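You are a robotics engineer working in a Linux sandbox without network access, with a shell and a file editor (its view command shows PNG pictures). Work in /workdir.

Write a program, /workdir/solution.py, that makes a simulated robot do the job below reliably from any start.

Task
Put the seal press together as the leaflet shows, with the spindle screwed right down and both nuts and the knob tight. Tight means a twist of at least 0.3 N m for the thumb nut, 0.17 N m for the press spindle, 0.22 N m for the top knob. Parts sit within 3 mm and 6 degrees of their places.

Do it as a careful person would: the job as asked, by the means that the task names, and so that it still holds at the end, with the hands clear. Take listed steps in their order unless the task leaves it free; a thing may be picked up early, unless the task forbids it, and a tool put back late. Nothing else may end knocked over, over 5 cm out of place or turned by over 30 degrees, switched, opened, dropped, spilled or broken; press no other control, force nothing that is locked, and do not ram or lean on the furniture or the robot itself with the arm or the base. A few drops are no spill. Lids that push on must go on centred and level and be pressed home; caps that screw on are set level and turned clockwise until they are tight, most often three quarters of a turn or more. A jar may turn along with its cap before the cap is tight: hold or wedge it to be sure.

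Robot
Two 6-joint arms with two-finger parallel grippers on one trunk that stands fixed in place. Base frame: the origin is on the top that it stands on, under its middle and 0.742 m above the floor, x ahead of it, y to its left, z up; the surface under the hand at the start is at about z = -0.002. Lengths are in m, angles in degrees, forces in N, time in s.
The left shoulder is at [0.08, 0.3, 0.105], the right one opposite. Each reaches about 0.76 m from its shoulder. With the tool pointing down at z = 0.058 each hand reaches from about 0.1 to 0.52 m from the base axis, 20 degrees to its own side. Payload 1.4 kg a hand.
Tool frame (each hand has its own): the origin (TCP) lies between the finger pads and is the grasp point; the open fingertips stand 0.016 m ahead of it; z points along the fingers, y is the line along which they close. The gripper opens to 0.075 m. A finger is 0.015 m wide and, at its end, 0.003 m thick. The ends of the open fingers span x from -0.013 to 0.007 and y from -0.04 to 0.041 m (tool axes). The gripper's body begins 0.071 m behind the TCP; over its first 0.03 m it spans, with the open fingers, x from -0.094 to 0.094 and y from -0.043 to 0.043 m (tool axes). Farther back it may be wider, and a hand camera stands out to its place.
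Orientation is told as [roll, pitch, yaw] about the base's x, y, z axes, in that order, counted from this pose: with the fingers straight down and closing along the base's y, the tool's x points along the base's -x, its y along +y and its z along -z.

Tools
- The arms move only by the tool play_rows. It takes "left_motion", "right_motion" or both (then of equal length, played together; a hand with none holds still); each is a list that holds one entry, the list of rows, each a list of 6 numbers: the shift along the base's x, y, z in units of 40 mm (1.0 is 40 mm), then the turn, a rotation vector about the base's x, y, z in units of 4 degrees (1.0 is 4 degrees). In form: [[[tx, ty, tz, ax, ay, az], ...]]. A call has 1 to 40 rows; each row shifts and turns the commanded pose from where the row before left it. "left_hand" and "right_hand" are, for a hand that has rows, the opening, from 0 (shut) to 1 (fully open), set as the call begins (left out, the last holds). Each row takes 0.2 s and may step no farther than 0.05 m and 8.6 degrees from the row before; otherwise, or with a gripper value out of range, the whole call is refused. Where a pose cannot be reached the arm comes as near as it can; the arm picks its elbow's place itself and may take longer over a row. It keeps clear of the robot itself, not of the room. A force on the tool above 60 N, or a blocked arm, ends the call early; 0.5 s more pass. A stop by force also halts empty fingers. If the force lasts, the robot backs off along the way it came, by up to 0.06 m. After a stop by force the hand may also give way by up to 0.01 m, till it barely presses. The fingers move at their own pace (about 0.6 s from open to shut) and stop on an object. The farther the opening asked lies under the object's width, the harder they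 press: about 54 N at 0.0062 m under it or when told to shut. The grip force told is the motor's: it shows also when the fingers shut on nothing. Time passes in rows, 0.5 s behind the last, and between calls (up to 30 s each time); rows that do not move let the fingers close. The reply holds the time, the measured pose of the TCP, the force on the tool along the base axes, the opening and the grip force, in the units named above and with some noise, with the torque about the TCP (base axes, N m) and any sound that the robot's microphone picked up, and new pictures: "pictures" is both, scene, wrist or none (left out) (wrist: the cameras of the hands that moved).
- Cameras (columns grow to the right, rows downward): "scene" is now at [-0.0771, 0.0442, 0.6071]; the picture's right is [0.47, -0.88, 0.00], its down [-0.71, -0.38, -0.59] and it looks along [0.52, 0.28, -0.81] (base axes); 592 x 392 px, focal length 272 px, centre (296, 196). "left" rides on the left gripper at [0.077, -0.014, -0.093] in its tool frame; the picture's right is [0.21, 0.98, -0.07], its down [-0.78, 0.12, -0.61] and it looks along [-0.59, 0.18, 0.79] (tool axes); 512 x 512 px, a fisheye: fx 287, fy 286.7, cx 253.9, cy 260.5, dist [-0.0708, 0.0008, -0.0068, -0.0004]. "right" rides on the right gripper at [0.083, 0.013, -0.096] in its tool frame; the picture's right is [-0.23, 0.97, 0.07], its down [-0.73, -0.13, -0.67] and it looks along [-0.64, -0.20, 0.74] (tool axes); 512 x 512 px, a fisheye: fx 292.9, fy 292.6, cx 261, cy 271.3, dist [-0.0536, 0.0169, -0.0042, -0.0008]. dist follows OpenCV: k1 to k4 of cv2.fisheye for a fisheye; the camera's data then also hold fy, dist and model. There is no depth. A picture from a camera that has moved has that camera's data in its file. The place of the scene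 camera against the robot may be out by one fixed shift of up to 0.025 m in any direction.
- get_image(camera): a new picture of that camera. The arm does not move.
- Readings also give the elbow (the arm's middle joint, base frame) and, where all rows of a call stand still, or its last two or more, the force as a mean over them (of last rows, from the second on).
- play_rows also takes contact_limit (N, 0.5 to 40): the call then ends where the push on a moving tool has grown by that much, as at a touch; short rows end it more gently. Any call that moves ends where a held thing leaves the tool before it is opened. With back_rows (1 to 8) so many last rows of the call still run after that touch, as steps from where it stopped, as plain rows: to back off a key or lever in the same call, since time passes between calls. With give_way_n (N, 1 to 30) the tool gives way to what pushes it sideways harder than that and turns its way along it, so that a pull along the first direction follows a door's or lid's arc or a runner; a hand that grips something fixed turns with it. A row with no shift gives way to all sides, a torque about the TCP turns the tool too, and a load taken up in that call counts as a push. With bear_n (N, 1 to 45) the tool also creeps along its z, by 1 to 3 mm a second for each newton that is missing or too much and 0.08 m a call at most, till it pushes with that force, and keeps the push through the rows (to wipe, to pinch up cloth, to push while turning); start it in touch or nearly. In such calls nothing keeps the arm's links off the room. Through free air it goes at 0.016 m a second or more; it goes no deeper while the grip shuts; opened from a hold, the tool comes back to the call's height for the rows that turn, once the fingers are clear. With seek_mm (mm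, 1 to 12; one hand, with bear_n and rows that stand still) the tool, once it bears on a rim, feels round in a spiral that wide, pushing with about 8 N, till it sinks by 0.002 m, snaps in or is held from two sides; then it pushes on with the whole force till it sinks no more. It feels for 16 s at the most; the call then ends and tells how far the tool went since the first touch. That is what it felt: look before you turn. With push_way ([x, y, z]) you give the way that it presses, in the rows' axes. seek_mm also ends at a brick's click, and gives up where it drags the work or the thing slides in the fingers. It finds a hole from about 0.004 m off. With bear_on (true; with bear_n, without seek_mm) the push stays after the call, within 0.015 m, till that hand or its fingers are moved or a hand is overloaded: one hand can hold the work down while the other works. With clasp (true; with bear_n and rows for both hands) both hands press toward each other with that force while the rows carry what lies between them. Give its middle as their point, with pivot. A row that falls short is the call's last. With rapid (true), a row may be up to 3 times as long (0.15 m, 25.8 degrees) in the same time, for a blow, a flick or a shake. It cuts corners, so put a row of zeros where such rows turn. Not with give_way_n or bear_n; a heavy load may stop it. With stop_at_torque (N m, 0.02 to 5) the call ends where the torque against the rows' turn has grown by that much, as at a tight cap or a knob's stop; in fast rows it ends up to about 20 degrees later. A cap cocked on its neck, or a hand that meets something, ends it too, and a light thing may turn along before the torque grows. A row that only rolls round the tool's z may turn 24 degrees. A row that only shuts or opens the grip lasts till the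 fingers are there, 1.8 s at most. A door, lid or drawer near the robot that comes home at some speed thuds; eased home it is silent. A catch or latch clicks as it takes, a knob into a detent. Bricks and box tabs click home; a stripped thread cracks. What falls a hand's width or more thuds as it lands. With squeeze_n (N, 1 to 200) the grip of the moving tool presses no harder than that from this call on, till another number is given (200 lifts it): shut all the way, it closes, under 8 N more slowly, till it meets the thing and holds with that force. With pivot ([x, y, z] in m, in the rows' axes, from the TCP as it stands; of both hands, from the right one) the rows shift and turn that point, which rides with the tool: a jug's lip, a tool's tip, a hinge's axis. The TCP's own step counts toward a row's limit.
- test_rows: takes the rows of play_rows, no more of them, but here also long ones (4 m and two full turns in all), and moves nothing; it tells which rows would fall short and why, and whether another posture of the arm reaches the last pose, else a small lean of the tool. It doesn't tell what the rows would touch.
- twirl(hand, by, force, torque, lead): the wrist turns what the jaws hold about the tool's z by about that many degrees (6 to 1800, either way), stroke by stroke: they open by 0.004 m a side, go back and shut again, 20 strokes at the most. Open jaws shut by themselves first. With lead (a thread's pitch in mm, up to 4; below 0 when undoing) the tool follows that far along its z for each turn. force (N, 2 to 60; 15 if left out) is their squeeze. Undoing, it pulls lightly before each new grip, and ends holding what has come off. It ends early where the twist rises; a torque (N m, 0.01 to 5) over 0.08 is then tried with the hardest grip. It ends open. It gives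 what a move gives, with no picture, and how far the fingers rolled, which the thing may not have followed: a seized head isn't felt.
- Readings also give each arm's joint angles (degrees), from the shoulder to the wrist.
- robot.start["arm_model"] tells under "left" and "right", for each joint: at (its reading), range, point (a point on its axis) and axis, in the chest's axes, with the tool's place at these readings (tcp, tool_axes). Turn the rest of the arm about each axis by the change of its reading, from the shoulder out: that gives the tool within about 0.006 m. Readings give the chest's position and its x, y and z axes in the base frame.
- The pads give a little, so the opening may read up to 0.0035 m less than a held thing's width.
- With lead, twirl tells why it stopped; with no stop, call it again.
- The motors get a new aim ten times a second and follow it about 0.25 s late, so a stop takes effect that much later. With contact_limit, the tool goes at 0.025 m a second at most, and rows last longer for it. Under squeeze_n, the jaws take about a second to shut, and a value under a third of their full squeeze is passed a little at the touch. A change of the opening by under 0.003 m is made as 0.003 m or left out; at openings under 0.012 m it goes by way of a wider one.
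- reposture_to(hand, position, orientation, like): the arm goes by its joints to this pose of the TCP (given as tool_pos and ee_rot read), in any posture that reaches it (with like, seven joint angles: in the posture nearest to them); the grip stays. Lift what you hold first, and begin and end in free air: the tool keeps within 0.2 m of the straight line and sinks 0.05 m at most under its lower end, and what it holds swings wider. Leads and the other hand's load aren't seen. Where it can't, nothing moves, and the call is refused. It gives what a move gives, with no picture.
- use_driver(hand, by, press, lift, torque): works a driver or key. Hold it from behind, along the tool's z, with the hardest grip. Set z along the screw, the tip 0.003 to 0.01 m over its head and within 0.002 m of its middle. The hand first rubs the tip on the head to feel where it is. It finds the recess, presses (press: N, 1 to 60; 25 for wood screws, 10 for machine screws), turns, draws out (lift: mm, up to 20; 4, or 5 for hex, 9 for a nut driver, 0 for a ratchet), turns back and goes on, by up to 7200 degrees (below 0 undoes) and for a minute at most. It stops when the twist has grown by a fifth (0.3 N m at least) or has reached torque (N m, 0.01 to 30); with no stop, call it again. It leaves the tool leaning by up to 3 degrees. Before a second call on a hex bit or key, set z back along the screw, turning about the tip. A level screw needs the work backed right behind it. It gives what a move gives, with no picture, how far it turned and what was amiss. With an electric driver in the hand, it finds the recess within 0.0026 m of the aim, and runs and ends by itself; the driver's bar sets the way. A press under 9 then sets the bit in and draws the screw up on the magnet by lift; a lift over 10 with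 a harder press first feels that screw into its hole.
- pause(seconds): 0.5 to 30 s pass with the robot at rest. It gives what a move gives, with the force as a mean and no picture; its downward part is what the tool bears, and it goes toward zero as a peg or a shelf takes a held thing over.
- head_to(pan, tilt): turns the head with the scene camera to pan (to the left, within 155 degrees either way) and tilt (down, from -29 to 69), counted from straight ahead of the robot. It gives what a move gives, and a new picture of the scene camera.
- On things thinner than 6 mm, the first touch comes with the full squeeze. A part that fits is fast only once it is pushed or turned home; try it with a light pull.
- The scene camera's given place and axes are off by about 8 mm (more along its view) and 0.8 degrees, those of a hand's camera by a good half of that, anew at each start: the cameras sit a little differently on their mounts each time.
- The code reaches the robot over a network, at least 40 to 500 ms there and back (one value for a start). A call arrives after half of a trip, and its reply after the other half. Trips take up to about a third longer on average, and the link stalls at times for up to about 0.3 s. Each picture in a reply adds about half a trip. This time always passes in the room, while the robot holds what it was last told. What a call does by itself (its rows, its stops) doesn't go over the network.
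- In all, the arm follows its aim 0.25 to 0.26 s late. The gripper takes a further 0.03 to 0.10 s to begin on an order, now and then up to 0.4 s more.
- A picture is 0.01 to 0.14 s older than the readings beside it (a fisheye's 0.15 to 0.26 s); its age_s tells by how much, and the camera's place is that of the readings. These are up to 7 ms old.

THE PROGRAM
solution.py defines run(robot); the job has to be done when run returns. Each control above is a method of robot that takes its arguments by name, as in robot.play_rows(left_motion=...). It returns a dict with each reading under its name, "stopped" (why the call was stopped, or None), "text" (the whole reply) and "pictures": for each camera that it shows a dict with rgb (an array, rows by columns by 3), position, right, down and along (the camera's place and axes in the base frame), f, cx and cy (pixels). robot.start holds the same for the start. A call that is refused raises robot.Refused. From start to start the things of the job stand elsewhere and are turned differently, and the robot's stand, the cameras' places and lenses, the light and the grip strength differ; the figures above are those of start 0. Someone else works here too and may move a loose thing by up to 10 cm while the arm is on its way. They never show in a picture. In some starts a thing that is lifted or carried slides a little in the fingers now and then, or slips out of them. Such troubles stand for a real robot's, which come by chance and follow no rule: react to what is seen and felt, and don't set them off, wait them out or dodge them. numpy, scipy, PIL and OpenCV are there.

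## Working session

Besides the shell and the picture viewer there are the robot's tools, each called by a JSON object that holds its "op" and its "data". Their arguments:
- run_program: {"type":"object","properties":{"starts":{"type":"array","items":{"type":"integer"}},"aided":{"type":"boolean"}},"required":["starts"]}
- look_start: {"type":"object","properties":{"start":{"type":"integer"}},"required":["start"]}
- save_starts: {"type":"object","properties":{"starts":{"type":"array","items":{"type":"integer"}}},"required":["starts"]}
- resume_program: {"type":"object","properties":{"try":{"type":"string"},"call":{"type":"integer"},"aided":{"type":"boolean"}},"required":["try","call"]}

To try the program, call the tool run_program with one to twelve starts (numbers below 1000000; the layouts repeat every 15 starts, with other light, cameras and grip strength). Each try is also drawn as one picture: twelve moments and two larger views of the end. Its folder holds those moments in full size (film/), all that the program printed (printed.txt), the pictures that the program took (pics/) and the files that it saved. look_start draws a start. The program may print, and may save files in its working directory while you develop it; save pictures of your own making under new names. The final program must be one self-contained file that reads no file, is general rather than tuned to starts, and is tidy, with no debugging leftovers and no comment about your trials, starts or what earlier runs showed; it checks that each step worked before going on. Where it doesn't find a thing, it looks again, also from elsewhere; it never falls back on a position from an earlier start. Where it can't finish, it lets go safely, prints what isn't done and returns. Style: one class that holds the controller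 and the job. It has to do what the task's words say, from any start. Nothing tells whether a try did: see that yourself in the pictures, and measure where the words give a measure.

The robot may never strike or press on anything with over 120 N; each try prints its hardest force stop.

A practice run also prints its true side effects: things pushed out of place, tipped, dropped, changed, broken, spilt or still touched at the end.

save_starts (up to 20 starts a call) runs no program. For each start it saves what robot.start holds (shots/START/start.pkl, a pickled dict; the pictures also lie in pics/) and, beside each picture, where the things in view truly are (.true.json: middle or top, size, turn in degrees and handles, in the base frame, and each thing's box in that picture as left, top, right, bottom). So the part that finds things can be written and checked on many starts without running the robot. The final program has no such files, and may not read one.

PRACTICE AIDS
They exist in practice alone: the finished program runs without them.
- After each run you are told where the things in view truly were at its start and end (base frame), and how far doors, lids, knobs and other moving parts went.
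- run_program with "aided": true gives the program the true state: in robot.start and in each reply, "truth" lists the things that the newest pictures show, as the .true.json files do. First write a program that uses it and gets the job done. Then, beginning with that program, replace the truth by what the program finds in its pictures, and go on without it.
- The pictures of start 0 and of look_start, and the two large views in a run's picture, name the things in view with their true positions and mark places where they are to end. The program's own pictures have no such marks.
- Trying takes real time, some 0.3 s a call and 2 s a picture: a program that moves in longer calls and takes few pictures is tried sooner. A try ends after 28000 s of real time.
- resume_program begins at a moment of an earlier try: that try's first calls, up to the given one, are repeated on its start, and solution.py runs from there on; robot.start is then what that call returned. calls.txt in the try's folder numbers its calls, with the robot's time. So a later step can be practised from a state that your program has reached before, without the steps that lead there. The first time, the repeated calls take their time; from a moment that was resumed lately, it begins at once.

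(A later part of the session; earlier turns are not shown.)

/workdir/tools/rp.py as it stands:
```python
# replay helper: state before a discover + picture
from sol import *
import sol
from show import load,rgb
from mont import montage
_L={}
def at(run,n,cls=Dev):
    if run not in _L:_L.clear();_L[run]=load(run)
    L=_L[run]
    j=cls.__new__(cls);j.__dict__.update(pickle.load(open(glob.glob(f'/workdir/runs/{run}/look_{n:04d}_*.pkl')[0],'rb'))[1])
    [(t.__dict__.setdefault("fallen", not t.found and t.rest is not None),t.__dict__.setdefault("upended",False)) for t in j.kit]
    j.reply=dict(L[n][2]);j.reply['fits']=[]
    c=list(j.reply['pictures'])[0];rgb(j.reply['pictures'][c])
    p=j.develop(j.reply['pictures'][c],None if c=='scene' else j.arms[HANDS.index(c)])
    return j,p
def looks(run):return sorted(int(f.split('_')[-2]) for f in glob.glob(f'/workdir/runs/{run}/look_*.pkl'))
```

{"op": "run_program", "data": {"starts": [66,67,68,69,70,71,72,73,74,75,76,77], "aided": true}}

```text
start 66: the program ran to its end; ended at 12 s after 6 calls; force stops 0; side effects: none; picture: runs/028_start66/film.png
truly, at the start (base frame, m): counter die middle [0.391, 0.502, 0.002], turned -108.0 degrees; spring sleeve middle [0.128, 0.117, 0.009], turned 46.0 degrees; spring sleeve middle [0.246, -0.142, 0.009], turned 171.0 degrees; die plate middle [0.119, 0.528, 0.009], turned 140.0 degrees; press bridge middle [0.198, 0.405, 0.004], turned 167.0 degrees; fly arm middle [0.37, 0.152, 0.006], turned 125.0 degrees; thumb nut middle [0.132, -0.017, 0.001], turned -54.0 degrees; thumb nut middle [0.246, 0.011, 0.001], turned 98.0 degrees; press spindle middle [0.325, -0.035, 0.03], turned -30.0 degrees; top knob middle [0.396, 0.306, 0.006], turned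 93.0 degrees; leaflet middle [0.599, 0.12, 0.135], turned -88.0 degrees; spindle block middle [0.325, -0.035, 0.01], turned -55.0 degrees
truly, at the end (base frame, m): counter die middle [0.391, 0.502, 0.002], turned -108.0 degrees; spring sleeve middle [0.128, 0.117, 0.009], turned 46.0 degrees; spring sleeve middle [0.246, -0.142, 0.009], turned 171.0 degrees; die plate middle [0.119, 0.528, 0.009], turned 140.0 degrees; press bridge middle [0.198, 0.405, 0.004], turned 167.0 degrees; fly arm middle [0.37, 0.152, 0.006], turned 125.0 degrees; thumb nut middle [0.132, -0.017, 0.001], turned -54.0 degrees; thumb nut middle [0.246, 0.011, 0.001], turned 98.0 degrees; press spindle middle [0.325, -0.035, 0.03], turned -30.0 degrees; top knob middle [0.396, 0.306, 0.006], turned 93.0 degrees; spindle block middle [0.325, -0.035, 0.01], turned -55.0 degrees
Stopped: the base of the press is not to be seen. Not fitted: die, sleeve, sleeve, plate, bridge, nut, nut, spindle, fly arm, knob

start 67: the program ran to its end; ended at 1545 s after 784 calls; force stops 0; side effects: none; picture: runs/028_start67/film.png
truly, at the start (base frame, m): counter die middle [0.469, -0.339, 0.007], turned -168.0 degrees; spring sleeve middle [0.114, -0.125, 0.015], turned 160.0 degrees; spring sleeve middle [0.714, -0.287, 0.015], turned -159.0 degrees; die plate middle [0.148, 0.004, 0.015], turned -56.0 degrees; press bridge middle [0.224, 0.128, 0.009], turned -61.0 degrees; fly arm middle [0.27, -0.292, 0.011], turned -52.0 degrees; thumb nut middle [0.295, -0.194, 0.006], turned -138.0 degrees; thumb nut middle [0.449, -0.117, 0.006], turned 138.0 degrees; press spindle middle [0.536, -0.175, 0.014], turned -16.0 degrees; top knob middle [0.324, -0.031, 0.012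], turned 123.0 degrees; spindle block middle [0.505, -0.255, 0.016], turned -47.0 degrees; leaflet middle [0.62, 0.058, 0.126], turned -46.0 degrees
truly, at the end (base frame, m): counter die middle [0.339, -0.14, 0.023], turned -88.0 degrees; spring sleeve middle [0.386, -0.183, 0.038], turned 120.0 degrees; spring sleeve middle [0.292, -0.097, 0.038], turned -110.0 degrees; die plate middle [0.338, -0.14, 0.058], turned 137.0 degrees; press bridge middle [0.338, -0.14, 0.095], turned 138.0 degrees; fly arm middle [0.338, -0.139, 0.141], turned 50.0 degrees; thumb nut middle [0.385, -0.183, 0.11], turned -131.0 degrees; thumb nut middle [0.292, -0.098, 0.11], turned 160.0 degrees; press spindle middle [0.338, -0.14, 0.111], turned -42.0 degrees; top knob middle [0.338, -0.14, 0.152], turned 67.0 degrees; spindle block middle [0.505, -0.255, 0.016], turned -47.0 degrees
The seal press is put together.

start 68: the program ran to its end; ended at 1406 s after 672 calls; force stops 0; side effects: none; picture: runs/028_start68/film.png
truly, at the start (base frame, m): counter die middle [0.62, -0.306, -0.001], turned 92.0 degrees; spring sleeve middle [0.172, -0.124, 0.007], turned -172.0 degrees; spring sleeve middle [0.237, 0.183, 0.007], turned -78.0 degrees; die plate middle [0.255, 0.071, 0.007], turned 94.0 degrees; press bridge middle [0.412, -0.039, 0.001], turned 21.0 degrees; fly arm middle [0.64, -0.176, 0.003], turned 127.0 degrees; thumb nut middle [0.36, -0.267, -0.002], turned 170.0 degrees; thumb nut middle [0.333, -0.333, -0.002], turned 118.0 degrees; press spindle middle [0.487, -0.093, 0.027], turned 66.0 degrees; top knob middle [0.252, -0.24, 0.004], turned 144.0 degrees; spindle block middle [0.487, -0.093, 0.007], turned -25.0 degrees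; leaflet middle [0.581, 0.097, 0.123], turned -42.0 degrees
truly, at the end (base frame, m): counter die middle [0.315, -0.12, 0.014], turned 101.0 degrees; spring sleeve middle [0.356, -0.161, 0.027], turned 125.0 degrees; spring sleeve middle [0.275, -0.081, 0.027], turned -104.0 degrees; die plate middle [0.315, -0.121, 0.045], turned -45.0 degrees; press bridge middle [0.314, -0.12, 0.079], turned -44.0 degrees; fly arm middle [0.314, -0.12, 0.121], turned -114.0 degrees; thumb nut middle [0.356, -0.161, 0.093], turned 128.0 degrees; thumb nut middle [0.274, -0.08, 0.093], turned 107.0 degrees; press spindle middle [0.314, -0.12, 0.093], turned 154.0 degrees; top knob middle [0.314, -0.12, 0.13], turned 173.0 degrees
The seal press is put together.

start 69: the program ran to its end; ended at 1385 s after 727 calls; force stops 0; side effects: none; picture: runs/028_start69/film.png
truly, at the start (base frame, m): counter die middle [0.137, 0.217, 0.001], turned -115.0 degrees; spring sleeve middle [0.322, 0.116, 0.009], turned -2.0 degrees; spring sleeve middle [0.178, -0.019, 0.009], turned 123.0 degrees; die plate middle [0.363, 0.521, 0.009], turned -5.0 degrees; press bridge middle [0.672, 0.302, 0.003], turned 101.0 degrees; fly arm middle [0.181, 0.356, 0.006], turned -49.0 degrees; thumb nut middle [0.297, 0.418, 0.0], turned 141.0 degrees; thumb nut middle [0.128, 0.07, 0.0], turned -145.0 degrees; press spindle middle [0.394, 0.113, 0.008], turned 157.0 degrees; top knob middle [0.439, 0.325, 0.006], turned 68.0 degrees; leaflet middle [0.537, 0.022, 0.115], turned -137.0 degrees; spindle block middle [0.209, 0.074, 0.01], turned -145.0 degrees
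truly, at the end (base frame, m): counter die middle [0.332, 0.232, 0.017], turned -147.0 degrees; spring sleeve middle [0.286, 0.188, 0.032], turned 4.0 degrees; die plate middle [0.332, 0.23, 0.052], turned 44.0 degrees; press bridge middle [0.332, 0.232, 0.088], turned -136.0 degrees; fly arm middle [0.332, 0.231, 0.135], turned -31.0 degrees; thumb nut middle [0.286, 0.188, 0.104], turned 13.0 degrees; thumb nut middle [0.378, 0.274, 0.104], turned -120.0 degrees; press spindle middle [0.332, 0.232, 0.105], turned 60.0 degrees; top knob middle [0.332, 0.232, 0.145], turned -132.0 degrees; spindle block middle [0.209, 0.074, 0.01], turned -145.0 degrees
The seal press is put together.

start 70: the program ran to its end; ended at 1601 s after 934 calls; force stops 0; side effects: none; picture: runs/028_start70/film.png
truly, at the start (base frame, m): counter die middle [0.096, 0.003, 0.005], turned -123.0 degrees; spring sleeve middle [0.167, 0.353, 0.013], turned -7.0 degrees; spring sleeve middle [0.654, 0.269, 0.013], turned 40.0 degrees; die plate middle [0.517, 0.397, 0.013], turned 158.0 degrees; press bridge middle [0.4, 0.494, 0.007], turned -173.0 degrees; fly arm middle [0.205, -0.097, 0.009], turned 61.0 degrees; thumb nut middle [0.17, 0.127, 0.004], turned 145.0 degrees; thumb nut middle [0.091, 0.115, 0.004], turned -99.0 degrees; press spindle middle [0.316, 0.027, 0.034], turned -170.0 degrees; top knob middle [0.255, 0.252, 0.01], turned 85.0 degrees; spindle block middle [0.316, 0.027, 0.013], turned -156.0 degrees; leaflet middle [0.596, 0.014, 0.139], turned -135.0 degrees
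truly, at the end (base frame, m): counter die middle [0.317, 0.211, 0.021], turned -93.0 degrees; spring sleeve middle [0.273, 0.167, 0.035], turned 143.0 degrees; die plate middle [0.317, 0.21, 0.055], turned -134.0 degrees; press bridge middle [0.317, 0.21, 0.091], turned -135.0 degrees; fly arm middle [0.317, 0.21, 0.136], turned -133.0 degrees; thumb nut middle [0.273, 0.167, 0.106], turned -67.0 degrees; thumb nut middle [0.361, 0.254, 0.106], turned 54.0 degrees; press spindle middle [0.317, 0.21, 0.106], turned 48.0 degrees; top knob middle [0.317, 0.21, 0.147], turned -161.0 degrees; spindle block middle [0.317, 0.025, 0.013], turned -156.0 degrees
Trouble: the left arm stopped in row 5 (left hand): the held thing left the tool; the commanded pose is now the measured one.
Trouble: the left arm stopped in row 5 (left hand): the held thing left the tool; the commanded pose is now the measured one.
Trouble: the nut is not in the fingers.
Trouble: the nut does not catch its thread.
Trouble: the left arm stopped in row 4 (left hand): the held thing left the tool; the commanded pose is now the measured one.
The seal press is put together.

start 71: the program ran to its end; ended at 1374 s after 757 calls; force stops 0; side effects: none; picture: runs/028_start71/film.png
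truly, at the start (base frame, m): counter die middle [0.524, -0.326, 0.009], turned 15.0 degrees; spring sleeve middle [0.133, -0.016, 0.017], turned 29.0 degrees; spring sleeve middle [0.669, -0.254, 0.017], turned 30.0 degrees; die plate middle [0.308, 0.097, 0.017], turned 152.0 degrees; press bridge middle [0.115, -0.135, 0.011], turned 148.0 degrees; fly arm middle [0.468, -0.057, 0.014], turned 168.0 degrees; thumb nut middle [0.192, 0.053, 0.008], turned 45.0 degrees; thumb nut middle [0.571, -0.267, 0.008], turned -21.0 degrees; press spindle middle [0.596, -0.141, 0.016], turned 15.0 degrees; top knob middle [0.246, 0.244, 0.014], turned -96.0 degrees; spindle block middle [0.494, -0.224, 0.018], turned -17.0 degrees; leaflet middle [0.553, 0.114, 0.134], turned -42.0 degrees
truly, at the end (base frame, m): counter die middle [0.338, -0.132, 0.026], turned 55.0 degrees; spring sleeve middle [0.388, -0.175, 0.04], turned -25.0 degrees; spring sleeve middle [0.288, -0.091, 0.04], turned 59.0 degrees; die plate middle [0.338, -0.133, 0.061], turned -41.0 degrees; press bridge middle [0.338, -0.133, 0.099], turned -41.0 degrees; fly arm middle [0.339, -0.133, 0.146], turned -110.0 degrees; thumb nut middle [0.387, -0.175, 0.114], turned -8.0 degrees; thumb nut middle [0.289, -0.091, 0.114], turned 48.0 degrees; press spindle middle [0.338, -0.133, 0.115], turned 69.0 degrees; top knob middle [0.338, -0.133, 0.157], turned -23.0 degrees; spindle block middle [0.494, -0.224, 0.018], turned -17.0 degrees
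The seal press is put together.

start 72: the program ran to its end; ended at 1483 s after 711 calls; force stops 0; side effects: none; picture: runs/028_start72/film.png
truly, at the start (base frame, m): counter die middle [0.521, -0.504, 0.005], turned 30.0 degrees; spring sleeve middle [0.174, 0.084, 0.013], turned -28.0 degrees; die plate middle [0.448, -0.115, 0.013], turned -54.0 degrees; press bridge middle [0.165, -0.096, 0.007], turned -152.0 degrees; fly arm middle [0.738, -0.32, 0.01], turned -104.0 degrees; thumb nut middle [0.258, -0.364, 0.004], turned 70.0 degrees; thumb nut middle [0.07, 0.048, 0.004], turned -2.0 degrees; press spindle middle [0.511, -0.419, 0.012], turned -81.0 degrees; top knob middle [0.256, 0.004, 0.01], turned 149.0 degrees; spindle block middle [0.533, -0.35, 0.014], turned -73.0 degrees; leaflet middle [0.587, -0.007, 0.133], turned -54.0 degrees
truly, at the end (base frame, m): counter die middle [0.355, -0.21, 0.021], turned 107.0 degrees; spring sleeve middle [0.317, -0.163, 0.035], turned 178.0 degrees; spring sleeve middle [0.394, -0.258, 0.035], turned -89.0 degrees; die plate middle [0.355, -0.21, 0.055], turned -51.0 degrees; press bridge middle [0.354, -0.21, 0.09], turned 129.0 degrees; fly arm middle [0.355, -0.21, 0.135], turned -142.0 degrees; thumb nut middle [0.394, -0.257, 0.105], turned -5.0 degrees; thumb nut middle [0.316, -0.163, 0.105], turned -178.0 degrees; press spindle middle [0.354, -0.21, 0.105], turned 38.0 degrees; top knob middle [0.354, -0.21, 0.145], turned 152.0 degrees; spindle block middle [0.533, -0.35, 0.014], turned -73.0 degrees
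Trouble: the right arm stopped in row 4 (right hand): the held thing left the tool; the commanded pose is now the measured one.
The seal press is put together.

start 73: the program ran to its end; ended at 1513 s after 670 calls; force stops 0; side effects: none; picture: runs/028_start73/film.png
truly, at the start (base frame, m): counter die middle [0.11, 0.085, 0.006], turned -139.0 degrees; spring sleeve middle [0.07, -0.089, 0.014], turned 166.0 degrees; spring sleeve middle [0.486, -0.433, 0.014], turned 65.0 degrees; die plate middle [0.497, -0.27, 0.014], turned -88.0 degrees; press bridge middle [0.316, 0.217, 0.008], turned -145.0 degrees; fly arm middle [0.421, -0.078, 0.011], turned 57.0 degrees; thumb nut middle [0.262, -0.279, 0.005], turned -168.0 degrees; thumb nut middle [0.33, -0.388, 0.005], turned -103.0 degrees; press spindle middle [0.411, -0.215, 0.013], turned 3.0 degrees; top knob middle [0.204, -0.08, 0.011], turned -142.0 degrees; spindle block middle [0.348, -0.308, 0.015], turned 36.0 degrees; leaflet middle [0.654, -0.142, 0.133], turned -85.0 degrees
truly, at the end (base frame, m): counter die middle [0.298, -0.118, 0.022], turned 156.0 degrees; spring sleeve middle [0.303, -0.18, 0.036], turned 115.0 degrees; spring sleeve middle [0.292, -0.057, 0.036], turned 166.0 degrees; die plate middle [0.297, -0.118, 0.056], turned -85.0 degrees; press bridge middle [0.298, -0.117, 0.092], turned -84.0 degrees; fly arm middle [0.297, -0.117, 0.138], turned 48.0 degrees; thumb nut middle [0.303, -0.179, 0.107], turned -35.0 degrees; thumb nut middle [0.292, -0.056, 0.107], turned 85.0 degrees; press spindle middle [0.298, -0.117, 0.108], turned 138.0 degrees; top knob middle [0.298, -0.117, 0.148], turned 43.0 degrees; spindle block middle [0.348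, -0.308, 0.015], turned 36.0 degrees
The seal press is put together.

start 74: the program ran to its end; ended at 1292 s after 661 calls; force stops 0; side effects: none; picture: runs/028_start74/film.png
truly, at the start (base frame, m): counter die middle [0.171, 0.14, 0.003], turned -99.0 degrees; spring sleeve middle [0.386, -0.004, 0.011], turned 90.0 degrees; spring sleeve middle [0.069, -0.088, 0.011], turned -91.0 degrees; die plate middle [0.555, 0.245, 0.011], turned -116.0 degrees; press bridge middle [0.404, 0.475, 0.005], turned 44.0 degrees; fly arm middle [0.221, -0.136, 0.007], turned -145.0 degrees; thumb nut middle [0.475, 0.094, 0.002], turned -92.0 degrees; thumb nut middle [0.07, 0.127, 0.002], turned -120.0 degrees; press spindle middle [0.282, 0.035, 0.01], turned -58.0 degrees; top knob middle [0.412, 0.295, 0.008], turned -52.0 degrees; leaflet middle [0.543, -0.081, 0.134], turned -139.0 degrees; spindle block middle [0.185, 0.001, 0.011], turned -92.0 degrees
truly, at the end (base frame, m): counter die middle [0.311, 0.152, 0.019], turned -64.0 degrees; spring sleeve middle [0.265, 0.111, 0.033], turned 87.0 degrees; die plate middle [0.31, 0.151, 0.053], turned 41.0 degrees; press bridge middle [0.31, 0.151, 0.089], turned 41.0 degrees; fly arm middle [0.311, 0.152, 0.134], turned -52.0 degrees; thumb nut middle [0.264, 0.111, 0.104], turned 75.0 degrees; thumb nut middle [0.358, 0.193, 0.104], turned 148.0 degrees; press spindle middle [0.31, 0.151, 0.105], turned -141.0 degrees; top knob middle [0.31, 0.151, 0.145], turned 149.0 degrees; spindle block middle [0.185, 0.001, 0.011], turned -92.0 degrees
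Trouble: the bridge is not where it was.
The seal press is put together.

start 75: the program ran to its end; ended at 3319 s after 1263 calls; force stops 0; side effects: none; picture: runs/028_start75/film.png
truly, at the start (base frame, m): counter die middle [0.233, 0.085, 0.006], turned -48.0 degrees; spring sleeve middle [0.654, 0.193, 0.014], turned -17.0 degrees; spring sleeve middle [0.098, -0.004, 0.014], turned 104.0 degrees; die plate middle [0.244, 0.224, 0.014], turned 58.0 degrees; press bridge middle [0.612, 0.515, 0.008], turned 173.0 degrees; fly arm middle [0.314, -0.038, 0.01], turned -122.0 degrees; thumb nut middle [0.473, 0.364, 0.005], turned 141.0 degrees; thumb nut middle [0.06, 0.137, 0.005], turned 29.0 degrees; press spindle middle [0.186, 0.02, 0.034], turned -139.0 degrees; top knob middle [0.415, 0.289, 0.011], turned 62.0 degrees; spindle block middle [0.186, 0.02, 0.014], turned -150.0 degrees; leaflet middle [0.685, 0.015, 0.139], turned -132.0 degrees
truly, at the end (base frame, m): spring sleeve middle [0.33, 0.126, 0.034], turned -25.0 degrees; die plate middle [0.371, 0.165, 0.052], turned 44.0 degrees; press bridge middle [0.371, 0.166, 0.086], turned -136.0 degrees; fly arm middle [0.359, 0.232, 0.057], turned -53.0 degrees; thumb nut middle [0.33, 0.126, 0.1], turned 176.0 degrees; thumb nut middle [0.412, 0.206, 0.1], turned 138.0 degrees; press spindle middle [0.371, 0.166, 0.1], turned -106.0 degrees; top knob middle [0.415, 0.289, 0.011], turned 62.0 degrees; spindle block middle [0.187, 0.018, 0.014], turned -151.0 degrees
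Trouble: the left arm stopped in row 29 (left hand): the held thing left the tool; the commanded pose is now the measured one.
Trouble: the fly arm is not to be found.
Trouble: the fly arm is not to be found.
Trouble: the fly arm is not to be found.
Trouble: the fly arm is not to be found.
Trouble: the fly arm is not to be found.
Trouble: the fly arm is not to be found.
Trouble: the fly arm is not to be found.
Trouble: the fly arm is not to be found.
Trouble: the fly arm is not to be found.
Trouble: the fly arm is not to be found.
Trouble: the fly arm is not to be found.
Trouble: the fly arm is not to be found.
Trouble: the fly arm is not to be found.
Stopped: the fly arm could not be fitted. Not fitted: fly arm, knob

start 76: the program ran to its end; ended at 1461 s after 747 calls; force stops 0; side effects: none; picture: runs/028_start76/film.png
truly, at the start (base frame, m): counter die middle [0.079, 0.157, 0.009], turned 40.0 degrees; spring sleeve middle [0.565, -0.179, 0.017], turned 21.0 degrees; spring sleeve middle [0.189, -0.006, 0.017], turned 43.0 degrees; die plate middle [0.686, -0.294, 0.017], turned 41.0 degrees; press bridge middle [0.246, 0.065, 0.011], turned -41.0 degrees; fly arm middle [0.318, -0.29, 0.013], turned -78.0 degrees; thumb nut middle [0.469, -0.275, 0.008], turned -36.0 degrees; thumb nut middle [0.516, -0.345, 0.008], turned -39.0 degrees; press spindle middle [0.518, -0.103, 0.016], turned -153.0 degrees; top knob middle [0.198, -0.162, 0.014], turned -78.0 degrees; spindle block middle [0.556, -0.268, 0.018], turned -26.0 degrees; leaflet middle [0.59, 0.079, 0.141], turned -45.0 degrees
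truly, at the end (base frame, m): counter die middle [0.387, -0.164, 0.026], turned -34.0 degrees; spring sleeve middle [0.435, -0.209, 0.041], turned 21.0 degrees; spring sleeve middle [0.338, -0.119, 0.041], turned 116.0 degrees; die plate middle [0.386, -0.164, 0.062], turned -43.0 degrees; press bridge middle [0.385, -0.164, 0.1], turned 137.0 degrees; fly arm middle [0.385, -0.163, 0.149], turned 14.0 degrees; thumb nut middle [0.434, -0.209, 0.116], turned -82.0 degrees; thumb nut middle [0.338, -0.119, 0.116], turned -84.0 degrees; press spindle middle [0.385, -0.164, 0.117], turned 103.0 degrees; top knob middle [0.385, -0.164, 0.16], turned -163.0 degrees; spindle block middle [0.556, -0.268, 0.018], turned -26.0 degrees
Trouble: the nut is not in the fingers.
Trouble: the right arm stopped in row 4 (right hand): the held thing left the tool; the commanded pose is now the measured one.
The seal press is put together.

start 77: the program ran to its end; ended at 1353 s after 642 calls; force stops 0; side effects: none; picture: runs/028_start77/film.png
truly, at the start (base frame, m): counter die middle [0.285, -0.45, 0.0], turned -60.0 degrees; spring sleeve middle [0.129, 0.124, 0.008], turned 12.0 degrees; spring sleeve middle [0.202, -0.15, 0.008], turned 24.0 degrees; die plate middle [0.205, 0.199, 0.008], turned -66.0 degrees; press bridge middle [0.407, 0.152, 0.002], turned 68.0 degrees; fly arm middle [0.435, -0.304, 0.004], turned -74.0 degrees; thumb nut middle [0.182, -0.206, -0.001], turned -84.0 degrees; thumb nut middle [0.217, -0.393, -0.001], turned -99.0 degrees; press spindle middle [0.275, -0.291, 0.006], turned 162.0 degrees; top knob middle [0.329, -0.026, 0.005], turned 150.0 degrees; spindle block middle [0.322, -0.36, 0.008], turned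 -39.0 degrees; leaflet middle [0.59, -0.272, 0.126], turned -86.0 degrees
truly, at the end (base frame, m): counter die middle [0.28, -0.162, 0.016], turned -6.0 degrees; spring sleeve middle [0.281, -0.103, 0.029], turned -18.0 degrees; spring sleeve middle [0.281, -0.224, 0.029], turned -40.0 degrees; die plate middle [0.281, -0.163, 0.049], turned -89.0 degrees; press bridge middle [0.28, -0.163, 0.084], turned 90.0 degrees; fly arm middle [0.28, -0.163, 0.128], turned 39.0 degrees; thumb nut middle [0.281, -0.223, 0.098], turned 50.0 degrees; thumb nut middle [0.281, -0.102, 0.098], turned 174.0 degrees; press spindle middle [0.28, -0.163, 0.099], turned -52.0 degrees; top knob middle [0.28, -0.163, 0.138], turned 155.0 degrees; spindle block middle [0.322, -0.36, 0.008], turned -39.0 degrees; leaflet middle [0.59, -0.272, 0.126], turned -86.0 degrees
Trouble: the sleeve is not where it was.
The seal press is put together.
```

```bash
cd /workdir && cut -c1-200 runs/028_start66/dev.txt | head -40; ls runs/028_start66/my; cat src/35_detect.py src/30_fit.py
```

```text
[3 6s] see cand base face 0 m 0.00 sc 0.59 col 0.47 sh 1.00 len 420 [564. 44. -4.]
[3 6s] see cand base face 0 m 0.00 sc 0.54 col 0.40 sh 1.00 len 398 [596. 28. -4.]
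[3 6s] see cand base face 0 m 0.00 sc 0.62 col 0.40 sh 1.00 len 393 [564. 12. -4.]
[3 6s] see cand base face 0 m 0.00 sc 0.62 col 0.45 sh 1.00 len 340 [568. -44. -4.]
[3 6s] not found ['base']
[4 8s] see cand base face 0 m 0.00 sc 0.61 col 0.44 sh 1.00 len 413 [556. 40. -4.]
[4 8s] see cand base face 0 m 0.00 sc 0.67 col 0.42 sh 1.00 len 415 [556. 12. -4.]
[4 8s] see cand base face 0 m 0.00 sc 0.59 col 0.42 sh 1.00 len 407 [592. 24. -4.]
[4 8s] see cand base face 0 m 0.00 sc 0.60 col 0.45 sh 1.00 len 334 [592. -28. -4.]
[4 8s] not found ['base']
[5 10s] see cand base face 0 m 0.00 sc 0.58 col 0.49 sh 1.00 len 381 [572. 48. -4.]
[5 10s] see cand base face 0 m 0.00 sc 0.68 col 0.41 sh 1.00 len 415 [568. 8. -4.]
[5 10s] see cand base face 0 m 0.00 sc 0.64 col 0.48 sh 1.00 len 363 [576. -40. -4.]
[5 10s] see cand base face 0 m 0.00 sc 0.55 col 0.41 sh 1.00 len 388 [604. 32. -4.]
[5 10s] not found ['base']
[6 12s] see cand base face 0 m 0.00 sc 0.60 col 0.47 sh 1.00 len 421 [564. 44. -4.]
[6 12s] see cand base face 0 m 0.00 sc 0.55 col 0.40 sh 1.00 len 397 [596. 28. -4.]
[6 12s] see cand base face 0 m 0.00 sc 0.62 col 0.39 sh 1.00 len 394 [564. 12. -4.]
[6 12s] see cand base face 0 m 0.00 sc 0.46 col 0.47 sh 1.00 len 383 [536. 40. -4.]
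[6 12s] not found ['base']
[6 12s] === MARK end cpu 3 wall 13
0_left.png
0_right.png
0_scene.png
3_scene.png
4_scene.png
5_scene.png
6_scene.png


# ---------------------------------------------------------------- colours

PAINTS = {  # logarithms of red to green, of green to blue and of brightness to the table's: their means and spreads
    "black": ((0.12, 0.05, -1.8), (0.2, 0.22, 0.75)), "hole": ((0.7, 0.1, -2), (1.5, 0.8, 0.9)),
    "green": ((-0.2, 0.24, -1.8), (0.22, 0.2, 0.7)), "brass": ((0.55, 1.25, -0.8), (0.3, 0.5, 0.75)),
    "copper": ((1.1, 0.7, -1.05), (0.3, 0.4, 0.7)), "red": ((1.6, 0.1, -1.15), (0.45, 0.45, 0.7)),
    "steel": ((0.1, 0.05, -0.5), (0.22, 0.25, 0.9)), "square": ((0.08, 0, -0.35), (0.22, 0.25, 0.9)),
    "thread": ((0.08, 0, -0.1), (0.22, 0.25, 0.9)), "polish": ((0.17, 0, 0), (0.3, 0.3, 0.7)),
    "wood": ((0.5, 0.85, -0.6), (0.22, 0.45, 0.7)),
}


def tints(light, ground):
    """The colours as PAINTS gives them; half of the table's own tint is taken for the camera's cast."""
    light = light / np.sqrt(ground * ground.mean(-1, keepdims=True))
    red, green, blue = np.moveaxis(np.log(light + 0.03 + 0.03 * light.mean(-1, keepdims=True)), -1, 0)
    return np.stack([red - green, green - blue, (red + green + blue) / 3], -1)


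def paint_maps(picture, table, span):
    """How much each pixel looks like each paint (and unlike the table within span pixels of it), and like a rim."""
    filled = np.where(table[..., None], picture["rgb"], np.median(picture["rgb"][table > 0], 0).astype(np.uint8))
    ground = (cv2.medianBlur(filled, 2 * min(int(span), 120) + 1) / np.float32(160)) ** 2.2 + 1e-3
    tint, width = tints(picture["light"], ground), max(int(span / 40), 1) * 2 + 1
    plain = np.exp(-norm((tint - tints(ground, ground)) / np.float32([0.25, 0.3, 0.6])) ** 2)
    rough = np.clip(norm(cv2.morphologyEx(tint, cv2.MORPH_GRADIENT, np.ones((width, width)))) / 0.6 - 0.1, 0.05, 1)
    odd = {"polish": 1 - 0.4 * plain, "steel": rough, "thread": rough, "square": rough}
    return {"rim": rough, **{paint: odd.get(paint, 1 - 0.9 * plain) * np.exp(-norm((tint - mean) / spread) ** 2 / 6)
                             for paint, (mean, spread) in zip(PAINTS, np.float32(list(PAINTS.values())))}}


def top_points(shape, reach, count):
    """For each paint and for the rim, some points that show it from above within that reach of the origin."""
    grid = np.stack(np.meshgrid(np.arange(-114, 115, 2), np.arange(-48, 49, 2), 0), -1)[:, :, 0] * MM
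    ways = unit(grid.reshape(-1, 3) - 10 * Z)
    depth, which = cast(shape, 10 * Z, ways)
    rim = cv2.erode(np.uint8(which >= 0).reshape(grid.shape[:2]), np.ones((3, 3))).ravel() == 0
    near = np.random.default_rng(0).permutation(np.flatnonzero((which >= 0) & (norm(grid).ravel() < reach)))
    points, paints = 10 * Z + ways[near] * depth[near, None], np.array([part.paint for part in shape])[which[near]]
    groups = {"rim": rim[near], **{paint: paints == paint for paint in np.unique(paints)}}
    return {paint: points[group][:count] for paint, group in groups.items() if group.any()}


def paint_shares(picture, maps, probes, frames):
    """How well each paint bears out each of these poses (in the camera's axes)."""
    return np.array([sample(maps[paint], project(picture, carry(frames, points))).mean(1) for paint, points in probes.items()])


def leaflet_face(across, up):
    """Points of a leaflet of width 1, from the middle of its front edge."""
    return np.stack([across, 0.36 * up, 0.015 + 0.617 * up], -1)


def find_leaflet(picture, frame):
    """Pose and width of the leaflet, a sheet with print up to its edges that stands behind that frame and faces it."""
    tone = np.log(picture["light"] + 0.02)
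    paper = cv2.morphologyEx(tone, cv2.MORPH_CLOSE, np.ones((7, 7)))
    ink = np.float32((paper - tone).mean(2) > 0.15) * picture["free"]
    ink = np.minimum(4 * cv2.GaussianBlur(ink, (0, 0), 4), 1)
    run = np.linspace(-0.47, 0.47, 12)
    rim = np.vstack([np.c_[run, 0 * run + side][:, ::order] for side in (-0.5, 0.5) for order in (1, -1)])
    marks = leaflet_face(*np.vstack([rim * scale + [0, 0.5] for scale in (0.5, 0.8, 1.15, 0.985, 1.015)]).T)
    random, span = np.random.default_rng(0), np.array([0.3, 0.12, 15 * DEG, 0.07])
    guesses = random.uniform(-1, 1, (10000, 4))
    for spread in 0.15 * 0.8 ** np.arange(12):
        x, y, spin, width = ([0, 0.24, 0, 0.42] + span * guesses.clip(-1, 1)).T
        poses = shift(x, y) @ turn(Z, spin)
        pixels = project(picture, carry(frame @ poses, marks * width[:, None, None]))
        inks, tones = sample(ink, pixels).reshape(-1, 5, len(rim)), sample(paper, pixels).reshape(-1, 5, len(rim), 3)
        edge = np.minimum(norm(tones[:, 3] - tones[:, 4]), 1) ** 0.5 * sample(picture["free"], pixels[:, -len(rim):])
        order = np.argsort(-(inks[:, 0] + inks[:, 1] - inks[:, 2] + 2 * edge).mean(1))[:100]
        guesses = np.vstack([guesses[order], guesses[order.repeat(20)] + spread * random.normal(size=(2000, 4))])
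    return poses[order[0]], width[order[0]]

# ---------------------------------------------------------------- fitting outlines

def cast(shape, eye, ways):
    """How far each ray goes, and which solid it meets first (-1 for none)."""
    depth, which = np.full(len(ways), np.inf), np.full(len(ways), -1)
    for index, part in enumerate(shape):
        towards = part.middle - eye
        near = np.flatnonzero(towards @ towards - (ways @ towards) ** 2 < part.radius ** 2)
        if len(near):
            slope = ways[near] @ part.planes[:, :3].T + 1e-12
            reach = -(part.planes[:, :3] @ eye + part.planes[:, 3]) / slope
            enter = np.where(slope < 0, reach, 0).max(1)
            hit = (enter < np.where(slope > 0, reach, np.inf).min(1)) & (enter < depth[near])
            depth[near[hit]], which[near[hit]] = enter[hit], index
    return depth, which


def outline(shape, eye, around=()):
    """Visible points where the paint changes, with the outline's run, its outward way and the contrast to expect."""
    rims = []
    for index, part in enumerate(shape):
        front = (part.planes[:, :3] @ eye + part.planes[:, 3] > 0)[part.faces]
        rim = front[:, 0] != front[:, 1]
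        rims.append((part.points[rim], part.runs[rim], np.full(rim.sum(), index)))
    points, runs, owner = map(np.concatenate, zip(*rims))
    outward = unit(np.cross(runs, points - eye))
    outward *= np.sign(((points - np.array([part.middle for part in shape])[owner]) * outward).sum(1))[:, None]
    sights = np.vstack([points + 0.4 * MM * outward, points - 0.2 * MM * outward]) - eye
    depth, which = (values.reshape(2, -1) for values in cast([*shape, *around], eye, unit(sights)))
    paints = np.array([part.paint for part in [*shape, *around]] + [""])
    seen = (depth[0] > norm(points - eye) - 1.2 * MM) & (paints[which[0]] != paints[owner]) & (which[1] == owner)
    return points[seen], runs[seen], outward[seen], np.where(np.isin(paints[owner[seen]], PALE), 5, 9)


def unshaded(colours, ground):
    """Stresses what a shadow on that ground can't explain."""
    ground = unit(ground)
    return 2.2 * colours - 1.4 * ground * (colours * ground).sum(-1, keepdims=True)


def find_edges(picture, marks, frame, reach, free):
    """For each point of an outline, the likeliest edge in the picture within reach (pixels)."""
    points, runs, outward, contrast = marks
    if len(points) < 6:
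        return None
    pixels, ahead, beside = project(picture, carry(frame, [points, points + runs / 10, points + 0.1 * MM * outward]))
    along = unit(ahead - pixels)
    across = along[:, ::-1] * [1, -1]
    gain = ((beside - pixels) * across).sum(1) / (0.1 * MM)
    length = np.minimum(10 * norm(ahead - pixels), 4)
    keep = (sample(free, pixels[None])[0] > 0) & (length > 0.15)
    if keep.sum() < 6:
        return None
    shown = length[keep].sum() / length.sum()
    points, outward, contrast, pixels, along, across, gain, length = (
        values[keep] for values in (points, outward, contrast, pixels, along, across, gain, length))
    steps = np.arange(-np.ceil(reach) - 1.5, np.ceil(reach) + 1.6, 0.5)
    line = pixels[:, None] + steps[:, None] * across[:, None]
    profile = sum(sample(picture["light"], line + side * along[:, None]) for side in (-1, 0, 1)) / 3
    behind = np.where(gain[:, None] > 0, profile[:, -4:].mean(1), profile[:, :4].mean(1))[:, None]
    slope = norm(unshaded(profile[:, 2:] - profile[:, :-2], behind))
    tone = unshaded(160 * np.sqrt(profile + 0.01), np.sqrt(behind + 0.01))
    peak = (slope[:, 1:-1] >= slope[:, :-2]) & (slope[:, 1:-1] > slope[:, 2:]) & (sample(free, line)[:, 2:-2] > 0)
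    strength = norm(tone[:, 3:-1] - tone[:, 1:-3]) * peak
    steps = steps[2:-2]
    rows, best = np.arange(len(pixels)), (strength ** 0.7 * np.exp(-(steps / reach) ** 2)).argmax(1)
    before, top, after = (slope[rows, best + step] for step in range(3))
    offset = steps[best] + np.clip(0.25 * (before - after) / np.minimum(before - 2 * top + after, -1e-9), -0.25, 0.25)
    return Record(pixels=pixels, across=across, length=length, shown=shown, offset=offset,
                  weight=length * np.clip(strength[rows, best] / contrast - 0.35, 0, 1),
                  slopes=np.c_[outward, np.cross(points, outward)] * gain[:, None])


def fit_outline(picture, marks, start, prior, doubt, reaches, free):
    """Moves an outline onto the picture's edges. Poses are in the camera's axes; doubt is the prior's covariance.
    The score is the share of the outline that shows; it has to show in every direction."""
    belief = np.linalg.inv(doubt)
    frame, edges = start, None
    for reach in reaches:
        edges = find_edges(picture, marks, frame, reach, free)
        if edges is None:
            return None
        pull = belief @ gap(prior, frame)
        edges.miss = edges.offset
        for width in np.linspace(reach / 2, max(reach / 6, 0.45), 5):
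            weight = edges.weight / 3 / (1 + (edges.miss / width) ** 2 / 2) ** 2 / max(width, 1.0) ** 2
            edges.knowledge = edges.slopes.T @ (edges.slopes * weight[:, None])
            step = np.linalg.solve(edges.knowledge + belief, edges.slopes.T @ (weight * edges.offset) - pull)
            edges.miss = edges.offset - edges.slopes @ step
        frame = nudge(frame, step)
    edges.frame = frame
    edges.support = edges.weight * np.exp(-edges.miss ** 2 / 2)
    facing = (edges.across @ turn(Z, np.arange(12) * 15 * DEG)[:, :2, 0].T) ** 4
    weakest = ((edges.support @ facing + 2) / (edges.length @ facing + 2)).min()
    edges.score = min(edges.support.sum() / edges.length.sum(), 1.5 * weakest)
    return edges


def square_vote(picture, frame):
    """A complex number whose angle is four times the turn of the spindle's square against that frame."""
    tone, square, vote = np.sqrt(picture["light"]), SHAPES["spindle"][2], 0
    for spin in np.arange(30) * 3 * DEG:
        turned = frame @ turn(Z, spin)
        eye = inverse(turned)[:3, 3]
        seen = cast(SHAPES["spindle"], eye, unit(square.points - eye))[0] > norm(square.points - eye) - 0.5 * MM
        pixels, ahead = project(picture, carry(turned, [square.points[seen], (square.points + square.runs)[seen]]))
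        along = unit(ahead - pixels)[:, None]
        line = pixels[:, None] + np.arange(-2, 3)[:, None] * along[..., ::-1] * [1, -1]
        before, after = sample(tone, line - along), sample(tone, line + along)
        sharpness = norm(np.diff(before + after, axis=1)).max(1) - norm(after - before).max(1)
        vote += max(sharpness.mean(), 0) ** 2 * np.exp(4j * spin)
    return vote


def blot(mask, picture, shape, frame, rim=3):
    """Clears a shape, given in the camera's axes, and a rim round it out of a mask."""
    for part in shape:
        points = carry(frame, np.vstack([part.corners, part.points[::3]]))
        points = unit(points[points[:, 2] > 0.005])
        if len(points) > 2:
            ring = points[cv2.convexHull(np.float32(points[:, :2] / points[:, 2:]), returnPoints=False).ravel()]
            ring = np.linspace(ring, np.roll(ring, -1, 0), 8, axis=1).reshape(-1, 3)
            pixels = [project(picture, ring).round().astype(np.int32)]
            cv2.polylines(cv2.fillPoly(mask, pixels, 0), pixels, True, 0, 2 * rim)
    return mask
```

```bash
cd /workdir && python3 -c "
import cv2
a=cv2.imread('runs/028_start66/my/3_scene.png'); cv2.imwrite('tmp/a.png', cv2.resize(a,None,fx=2,fy=2,interpolation=cv2.INTER_CUBIC))"; cat src/20_shapes.py
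```

```text
# ---------------------------------------------------------------- shapes (in mm, for a kit of size 1)

def solid(paint, corners, spacing=2.2):
    """A convex solid with its faces' planes and with points strung along its edges."""
    corners = np.asarray(corners, float) * MM
    hull = ConvexHull(corners, qhull_options="Qt C-1e-9")
    planes, face = np.unique(hull.equations.round(7), axis=0, return_inverse=True)
    face = face.ravel()
    marks = []
    for (index, triangle), side in product(enumerate(hull.simplices), range(3)):
        faces = face[index], face[hull.neighbors[index, side]]
        if faces[0] < faces[1]:
            start, end = corners[np.delete(triangle, side)]
            count = int(norm(end - start) / (spacing * MM)) + 1
            run = (end - start) / count
            marks += [[*(start + run * (step + 0.5)), *run, *faces] for step in range(count)]
    marks = np.array(marks)
    middle = corners.mean(0)
    return Record(paint=paint, corners=corners, middle=middle, radius=norm(corners - middle).max(), planes=planes,
                  points=marks[:, :3], runs=marks[:, 3:6], faces=marks[:, 6:].astype(int))


def lathe(paint, profile, x=0, y=0, sides=24):
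    angles = np.arange(sides) * 2 * np.pi / sides
    gain = 3 / (2 + np.cos(np.pi / sides))
    return solid(paint, [[x + gain * r * np.cos(a), y + gain * r * np.sin(a), z] for r, z in profile for a in angles])


def disc(paint, radius, z, x=0, y=0, sides=24):
    return lathe(paint, [(radius, z - 0.05), (radius, z + 0.05)], x, y, sides)


def box(paint, length, width, low, high, x=0, y=0, spacing=2.2):
    return solid(paint, list(product((x - length / 2, x + length / 2), (y - width / 2, y + width / 2), (low, high))),
                 spacing)


def moved(shape, frame, size=1.0):
    grown = frame @ np.diag([size, size, size, 1])
    result = []
    for part in shape:
        normals = part.planes[:, :3] @ frame[:3, :3].T
        result.append(Record(paint=part.paint, corners=carry(grown, part.corners), middle=carry(grown, part.middle),
                             planes=np.c_[normals, size * part.planes[:, 3] - normals @ frame[:3, 3]],
                             radius=size * part.radius, points=carry(grown, part.points),
                             runs=part.runs @ grown[:3, :3].T, faces=part.faces))
    return result


def finger(side):
    cuts = [[(x, side * y, z) for x in (6.5, back) for y in (inner, outer)] for z, back, inner, outer in
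            ((13.6, -5.5, -0.17, 2.87), (-12.3, -28.2, 0.54, 7.5), (-55.3, -68.6, 4, 25.4), (-66, -68.6, 4, 25.4))]
    return [solid("finger", cuts[0] + cuts[1]), solid("finger", cuts[1] + cuts[2] + cuts[3])]


POSTS = (-62, 62)
BALL = [(15 * np.sin(a), 12 - 14.9 * np.cos(a)) for a in (np.arange(8) + 0.5) * np.pi / 8]
FINGERS = {side: finger(side) for side in (-1, 1)}
SHAPES = {
    "base": [box("green", 219.8, 89.6, 0.7, 14.7), disc("steel", 27.9, 21.9, sides=36), disc("green", 20.7, 22, sides=36),
             *(disc("steel", 5.4, 19.2, x, y, 12) for x in (-98.1, 98.1) for y in (-32.1, 32.1)),
             *(lathe("steel", [(6.9, 22), (6.9, 83.7), (5.9, 84.7)], x, sides=16) for x in POSTS),
             *(lathe("steel", [(3.9, 84.7), (3.9, 108.1), (3.1, 108.9)], x, sides=16) for x in POSTS)],
    "die": [lathe("copper", [(19.5, 0), (20, 1), (20, 17.2), (19.2, 18)], sides=32)],
    "sleeve": [lathe("red", [(12.5, 0), (12.5, 34)]), disc("hole", 7.5, 34)],
    "plate": [box("polish", 156, 41.6, 14.2, 28.3), lathe("black", [(10.9, 28.3), (10.9, 34)]),
              lathe("brass", [(19.8, 0), (19.8, 14.2)]), *(disc("hole", 7.8, z, x) for x in POSTS for z in (14.2, 28.3))],
    "bridge": [box("green", 156, 35.7, 0, 18.1), lathe("brass", [(14.9, 18.1), (14.9, 22.3)]), disc("hole", 8.6, 22.3),
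               disc("hole", 8.6, 0), *(disc("hole", 4.8, z, x, sides=12) for x in POSTS for z in (0, 18.1))],
    "nut": [lathe("brass", [(13.5, 5.3), (14.2, 6), (14.2, 15.3), (13.5, 16)], sides=32), lathe("brass", [(8, 0), (8, 5.3)]),
            disc("hole", 4.2, 0, sides=12)],
    "spindle": [lathe("steel", [(15.1, 29.8), (15.8, 30.5), (15.8, 49.2), (15.1, 49.9)], sides=32),
                lathe("thread", [(7.3, 0), (7.3, 29.8)], sides=16), box("square", 11.3, 11.3, 49.9, 58.4),
                lathe("square", [(3.8, 58.4), (3.8, 66.2), (3.2, 66.8)], sides=16)],
    "fly arm": [box("black", 146, 15.8, 0, 9.8), box("black", 25.9, 25.9, 0, 9.9),
                *(lathe("brass", BALL, x, sides=18) for x in (-82, 82))],
    "knob": [lathe("black", [(10, 10.6), (14.4, 11.8), (14.4, 23), (13.4, 24.6), (6, 28)]), lathe("black", [(9.8, 0), (9.8, 10.6)])],
    "block": [box("wood", 60, 60, 0, 35.4)],
}
PALE = ("steel", "thread", "square", "polish", "wood")  # paints that may look much like the table
ROUND = ("die", "sleeve", "nut", "knob", "spindle")
```

View /workdir/tmp/a.png

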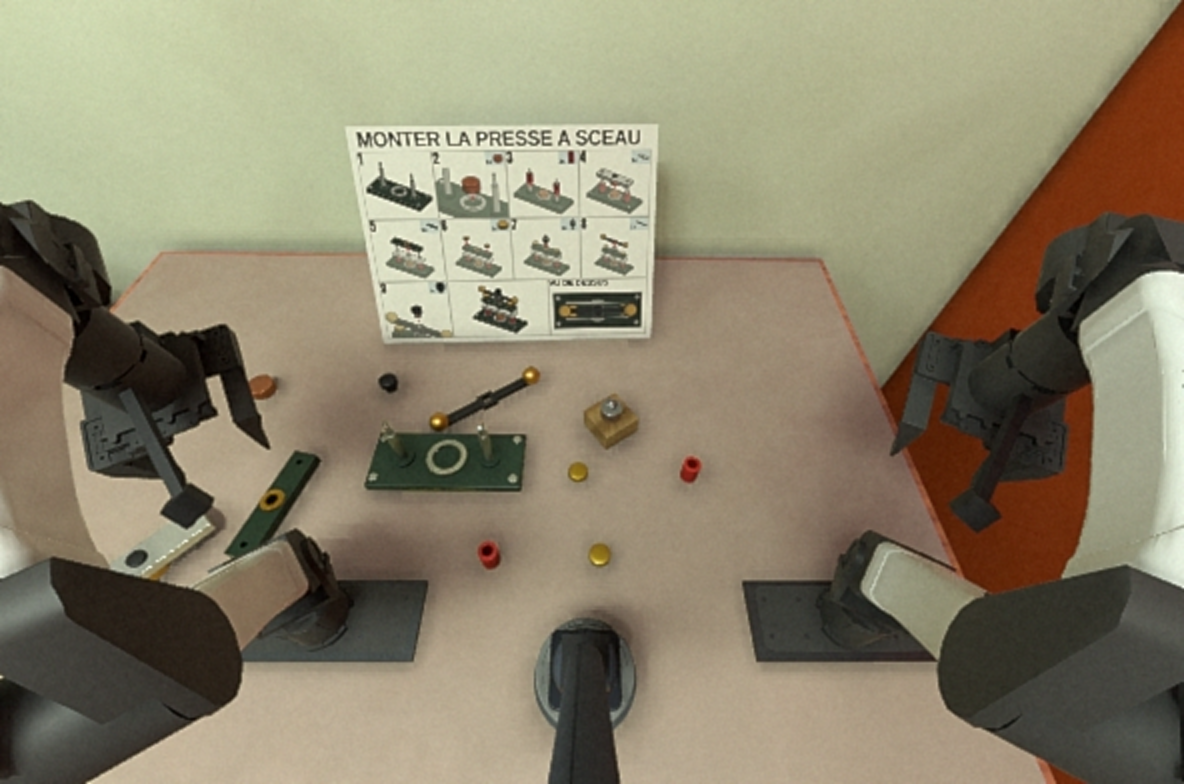

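```bash
cd /workdir && ls shots | wc -l && ls shots | tr '\n' ' ' && ls tools && cat tools/dt.py && cat tools/da.py
```

```text
30
0 1 10 11 12 13 14 15 16 17 18 2 20 21 22 23 24 25 26 27 28 29 3 30 31 5 6 7 8 9 arr.py
c1.py
c2.py
c3.py
c4.py
c5.py
cal1.py
cal2.py
d1.py
d2.py
d3.py
d4.py
da.py
db.py
dc.py
dev.py
dr.py
drops.py
dt.py
e1.py
e2.py
ed.py
f1.py
f2.py
f3.py
f4.py
f5.py
f6.py
f7.py
f8.py
fb.py
g1.py
gates.py
h1.py
h2.py
h3.py
h4.py
h5.py
h6.py
h7.py
h8.py
j1.py
k1.py
l1.py
l2.py
lay.py
lg.sh
lib.py
m1.py
mc.py
mc.sh
mcd.py
mce.py
mcf.py
mock.py
mont.py
off.py
opt.py
opt_base.py
opt_exp.py
opt_inspect.py
r2.py
r3.py
rf.py
rp.py
s1.py
s2.py
s3.py
seatmc.py
shapes.py
show.py
sl.sh
sol.py
sq.py
sq2.py
t1.py
t2.py
t3.py
tab.py
v1.py
v2.py
vis.py
vl.sh
zoom.py
# detection regression: dt.py out part nparts runs...   (all candidates of each loose thing in view)
from rp import *
import rp
out,part,parts=sys.argv[1],int(sys.argv[2]),int(sys.argv[3])
class T(Dev):
    def say(self,*a):pass
    def judge(self,kind,picture,*a):
        m,place,fit=SealPress.judge(self,kind,picture,*a)
        if fit is not None and hasattr(fit,'colours'):
            P=self.camera(picture)@rescaled(fit.frame,self.size)
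            self.c.append(dict(m=m,face=round(np.arccos(place[2,2].clip(-1,1))/DEG),P=P,score=fit.score,col=fit.colours,shown=fit.shown,len=fit.length.sum(),d=norm(fit.frame[:3,3]),sup=fit.support.sum()))
        return m,place,fit
R=[]
runs=[r.split('/')[-1] for g in sys.argv[4:] for r in sorted(glob.glob('/workdir/runs/'+g))]
for run in runs[part::parts]:
    seen=set()
    for n in looks(run):
        try:j,p=at(run,n,T)
        except IndexError:continue
        if not p['arm'] or not j.reply.get('truth') or p['arm'].lessons<3:continue
        for i,t in enumerate(j.kit):
            if t.fitted or i==0 or t.kind not in os.environ.get('KINDS','nut knob sleeve spindle'):continue
            j,p=at(run,n,T);t=j.kit[i]
            if t.rest is None:continue
            TT=[x for x in j.reply['truth'] if NAMES.get(x['name'])==t.kind and norm(j.middle(t)-x['centre'])<(0.02 if t.found else .14) and x['centre'][2]<.06]
            if not TT:continue
            x=TT[0];c=np.array(x['centre']);q=carry(inverse(j.camera(p)),c)
            key=(i,*(q*50).round())
            if norm(q)>.3 or key in seen:continue
            seen.add(key)
            u,v=project(p,q).astype(int)
            if not(0<=u<512 and 0<=v<512 and p['free'][v,u]):continue
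            t.found=False;j.c=[];SealPress.discover(j,p,[t])
            R.append(dict(run=run,n=n,kind=t.kind,truth=x,c=j.c,uv=(u,v),k=j.size,d=norm(q)))
pickle.dump(R,open(f'/workdir/tmp/{out}{part}.pkl','wb'))
from sol import *
import collections
R=[r for f in glob.glob('/workdir/tmp/%s?.pkl'%sys.argv[1]) for r in pickle.load(open(f,'rb'))]
def right(r,c):
    top=max(p.corners[:,2].max() for p in SHAPES[r['kind']])*r['k']
    e=carry(c['P'],[0,0,top/2])-r['truth']['centre']
    return abs(c['face']-r['truth']['tilt'])<30 and norm(e[:2])<.009
def report(merit,verbose=True):
    S=collections.Counter();bad=[]
    for r in R:
        ms=[merit(r,c) for c in r['c']]
        if not ms or max(ms)<=0:res='none'
        else:res='ok' if right(r,r['c'][int(np.argmax(ms))]) else 'WRONG'
        S[r['kind'],round(r['truth']['tilt']/90)*90,res]+=1
        if res!='ok':
            bad.append(r)
            if verbose:
                f=lambda c:f"f{c['face']} m{merit(r,c):.2f} sc{c['score']:.2f} col{c['col'].min():.2f} sh{c['shown']:.2f} L{c['len']:.0f}"
                g=[c for c in r['c'] if right(r,c)]
                print(res,r['run'][-2:],r['n'],r['kind'],r['truth']['tilt'],'d%.2f'%r['d'],'| best right',f(max(g,key=lambda c:c['score'])) if g else '-','| won',f(r['c'][int(np.argmax(ms))]) if res=='WRONG' else '')
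    print(sorted(S.items()));return bad
if __name__=='__main__':
    bad=report(lambda r,c:c['m'])
    from show import load,rgb
    from mont import montage
    ims=[]
    for r in bad[:24]:
        im=cv2.imread(glob.glob(f"/workdir/runs/{r['run']}/my/{r['n']}_*.png")[0]);u,v=np.clip(r['uv'],50,462)
        im=cv2.resize(im[v-50:v+50,u-50:u+50],None,fx=2,fy=2,interpolation=cv2.INTER_CUBIC);cv2.putText(im,f"{r['run'][-2:]} {r['n']}",(2,16),0,.5,(0,255,255),1);ims.append(im)
    ims and montage(ims,'/workdir/tmp/a.png',6)
```

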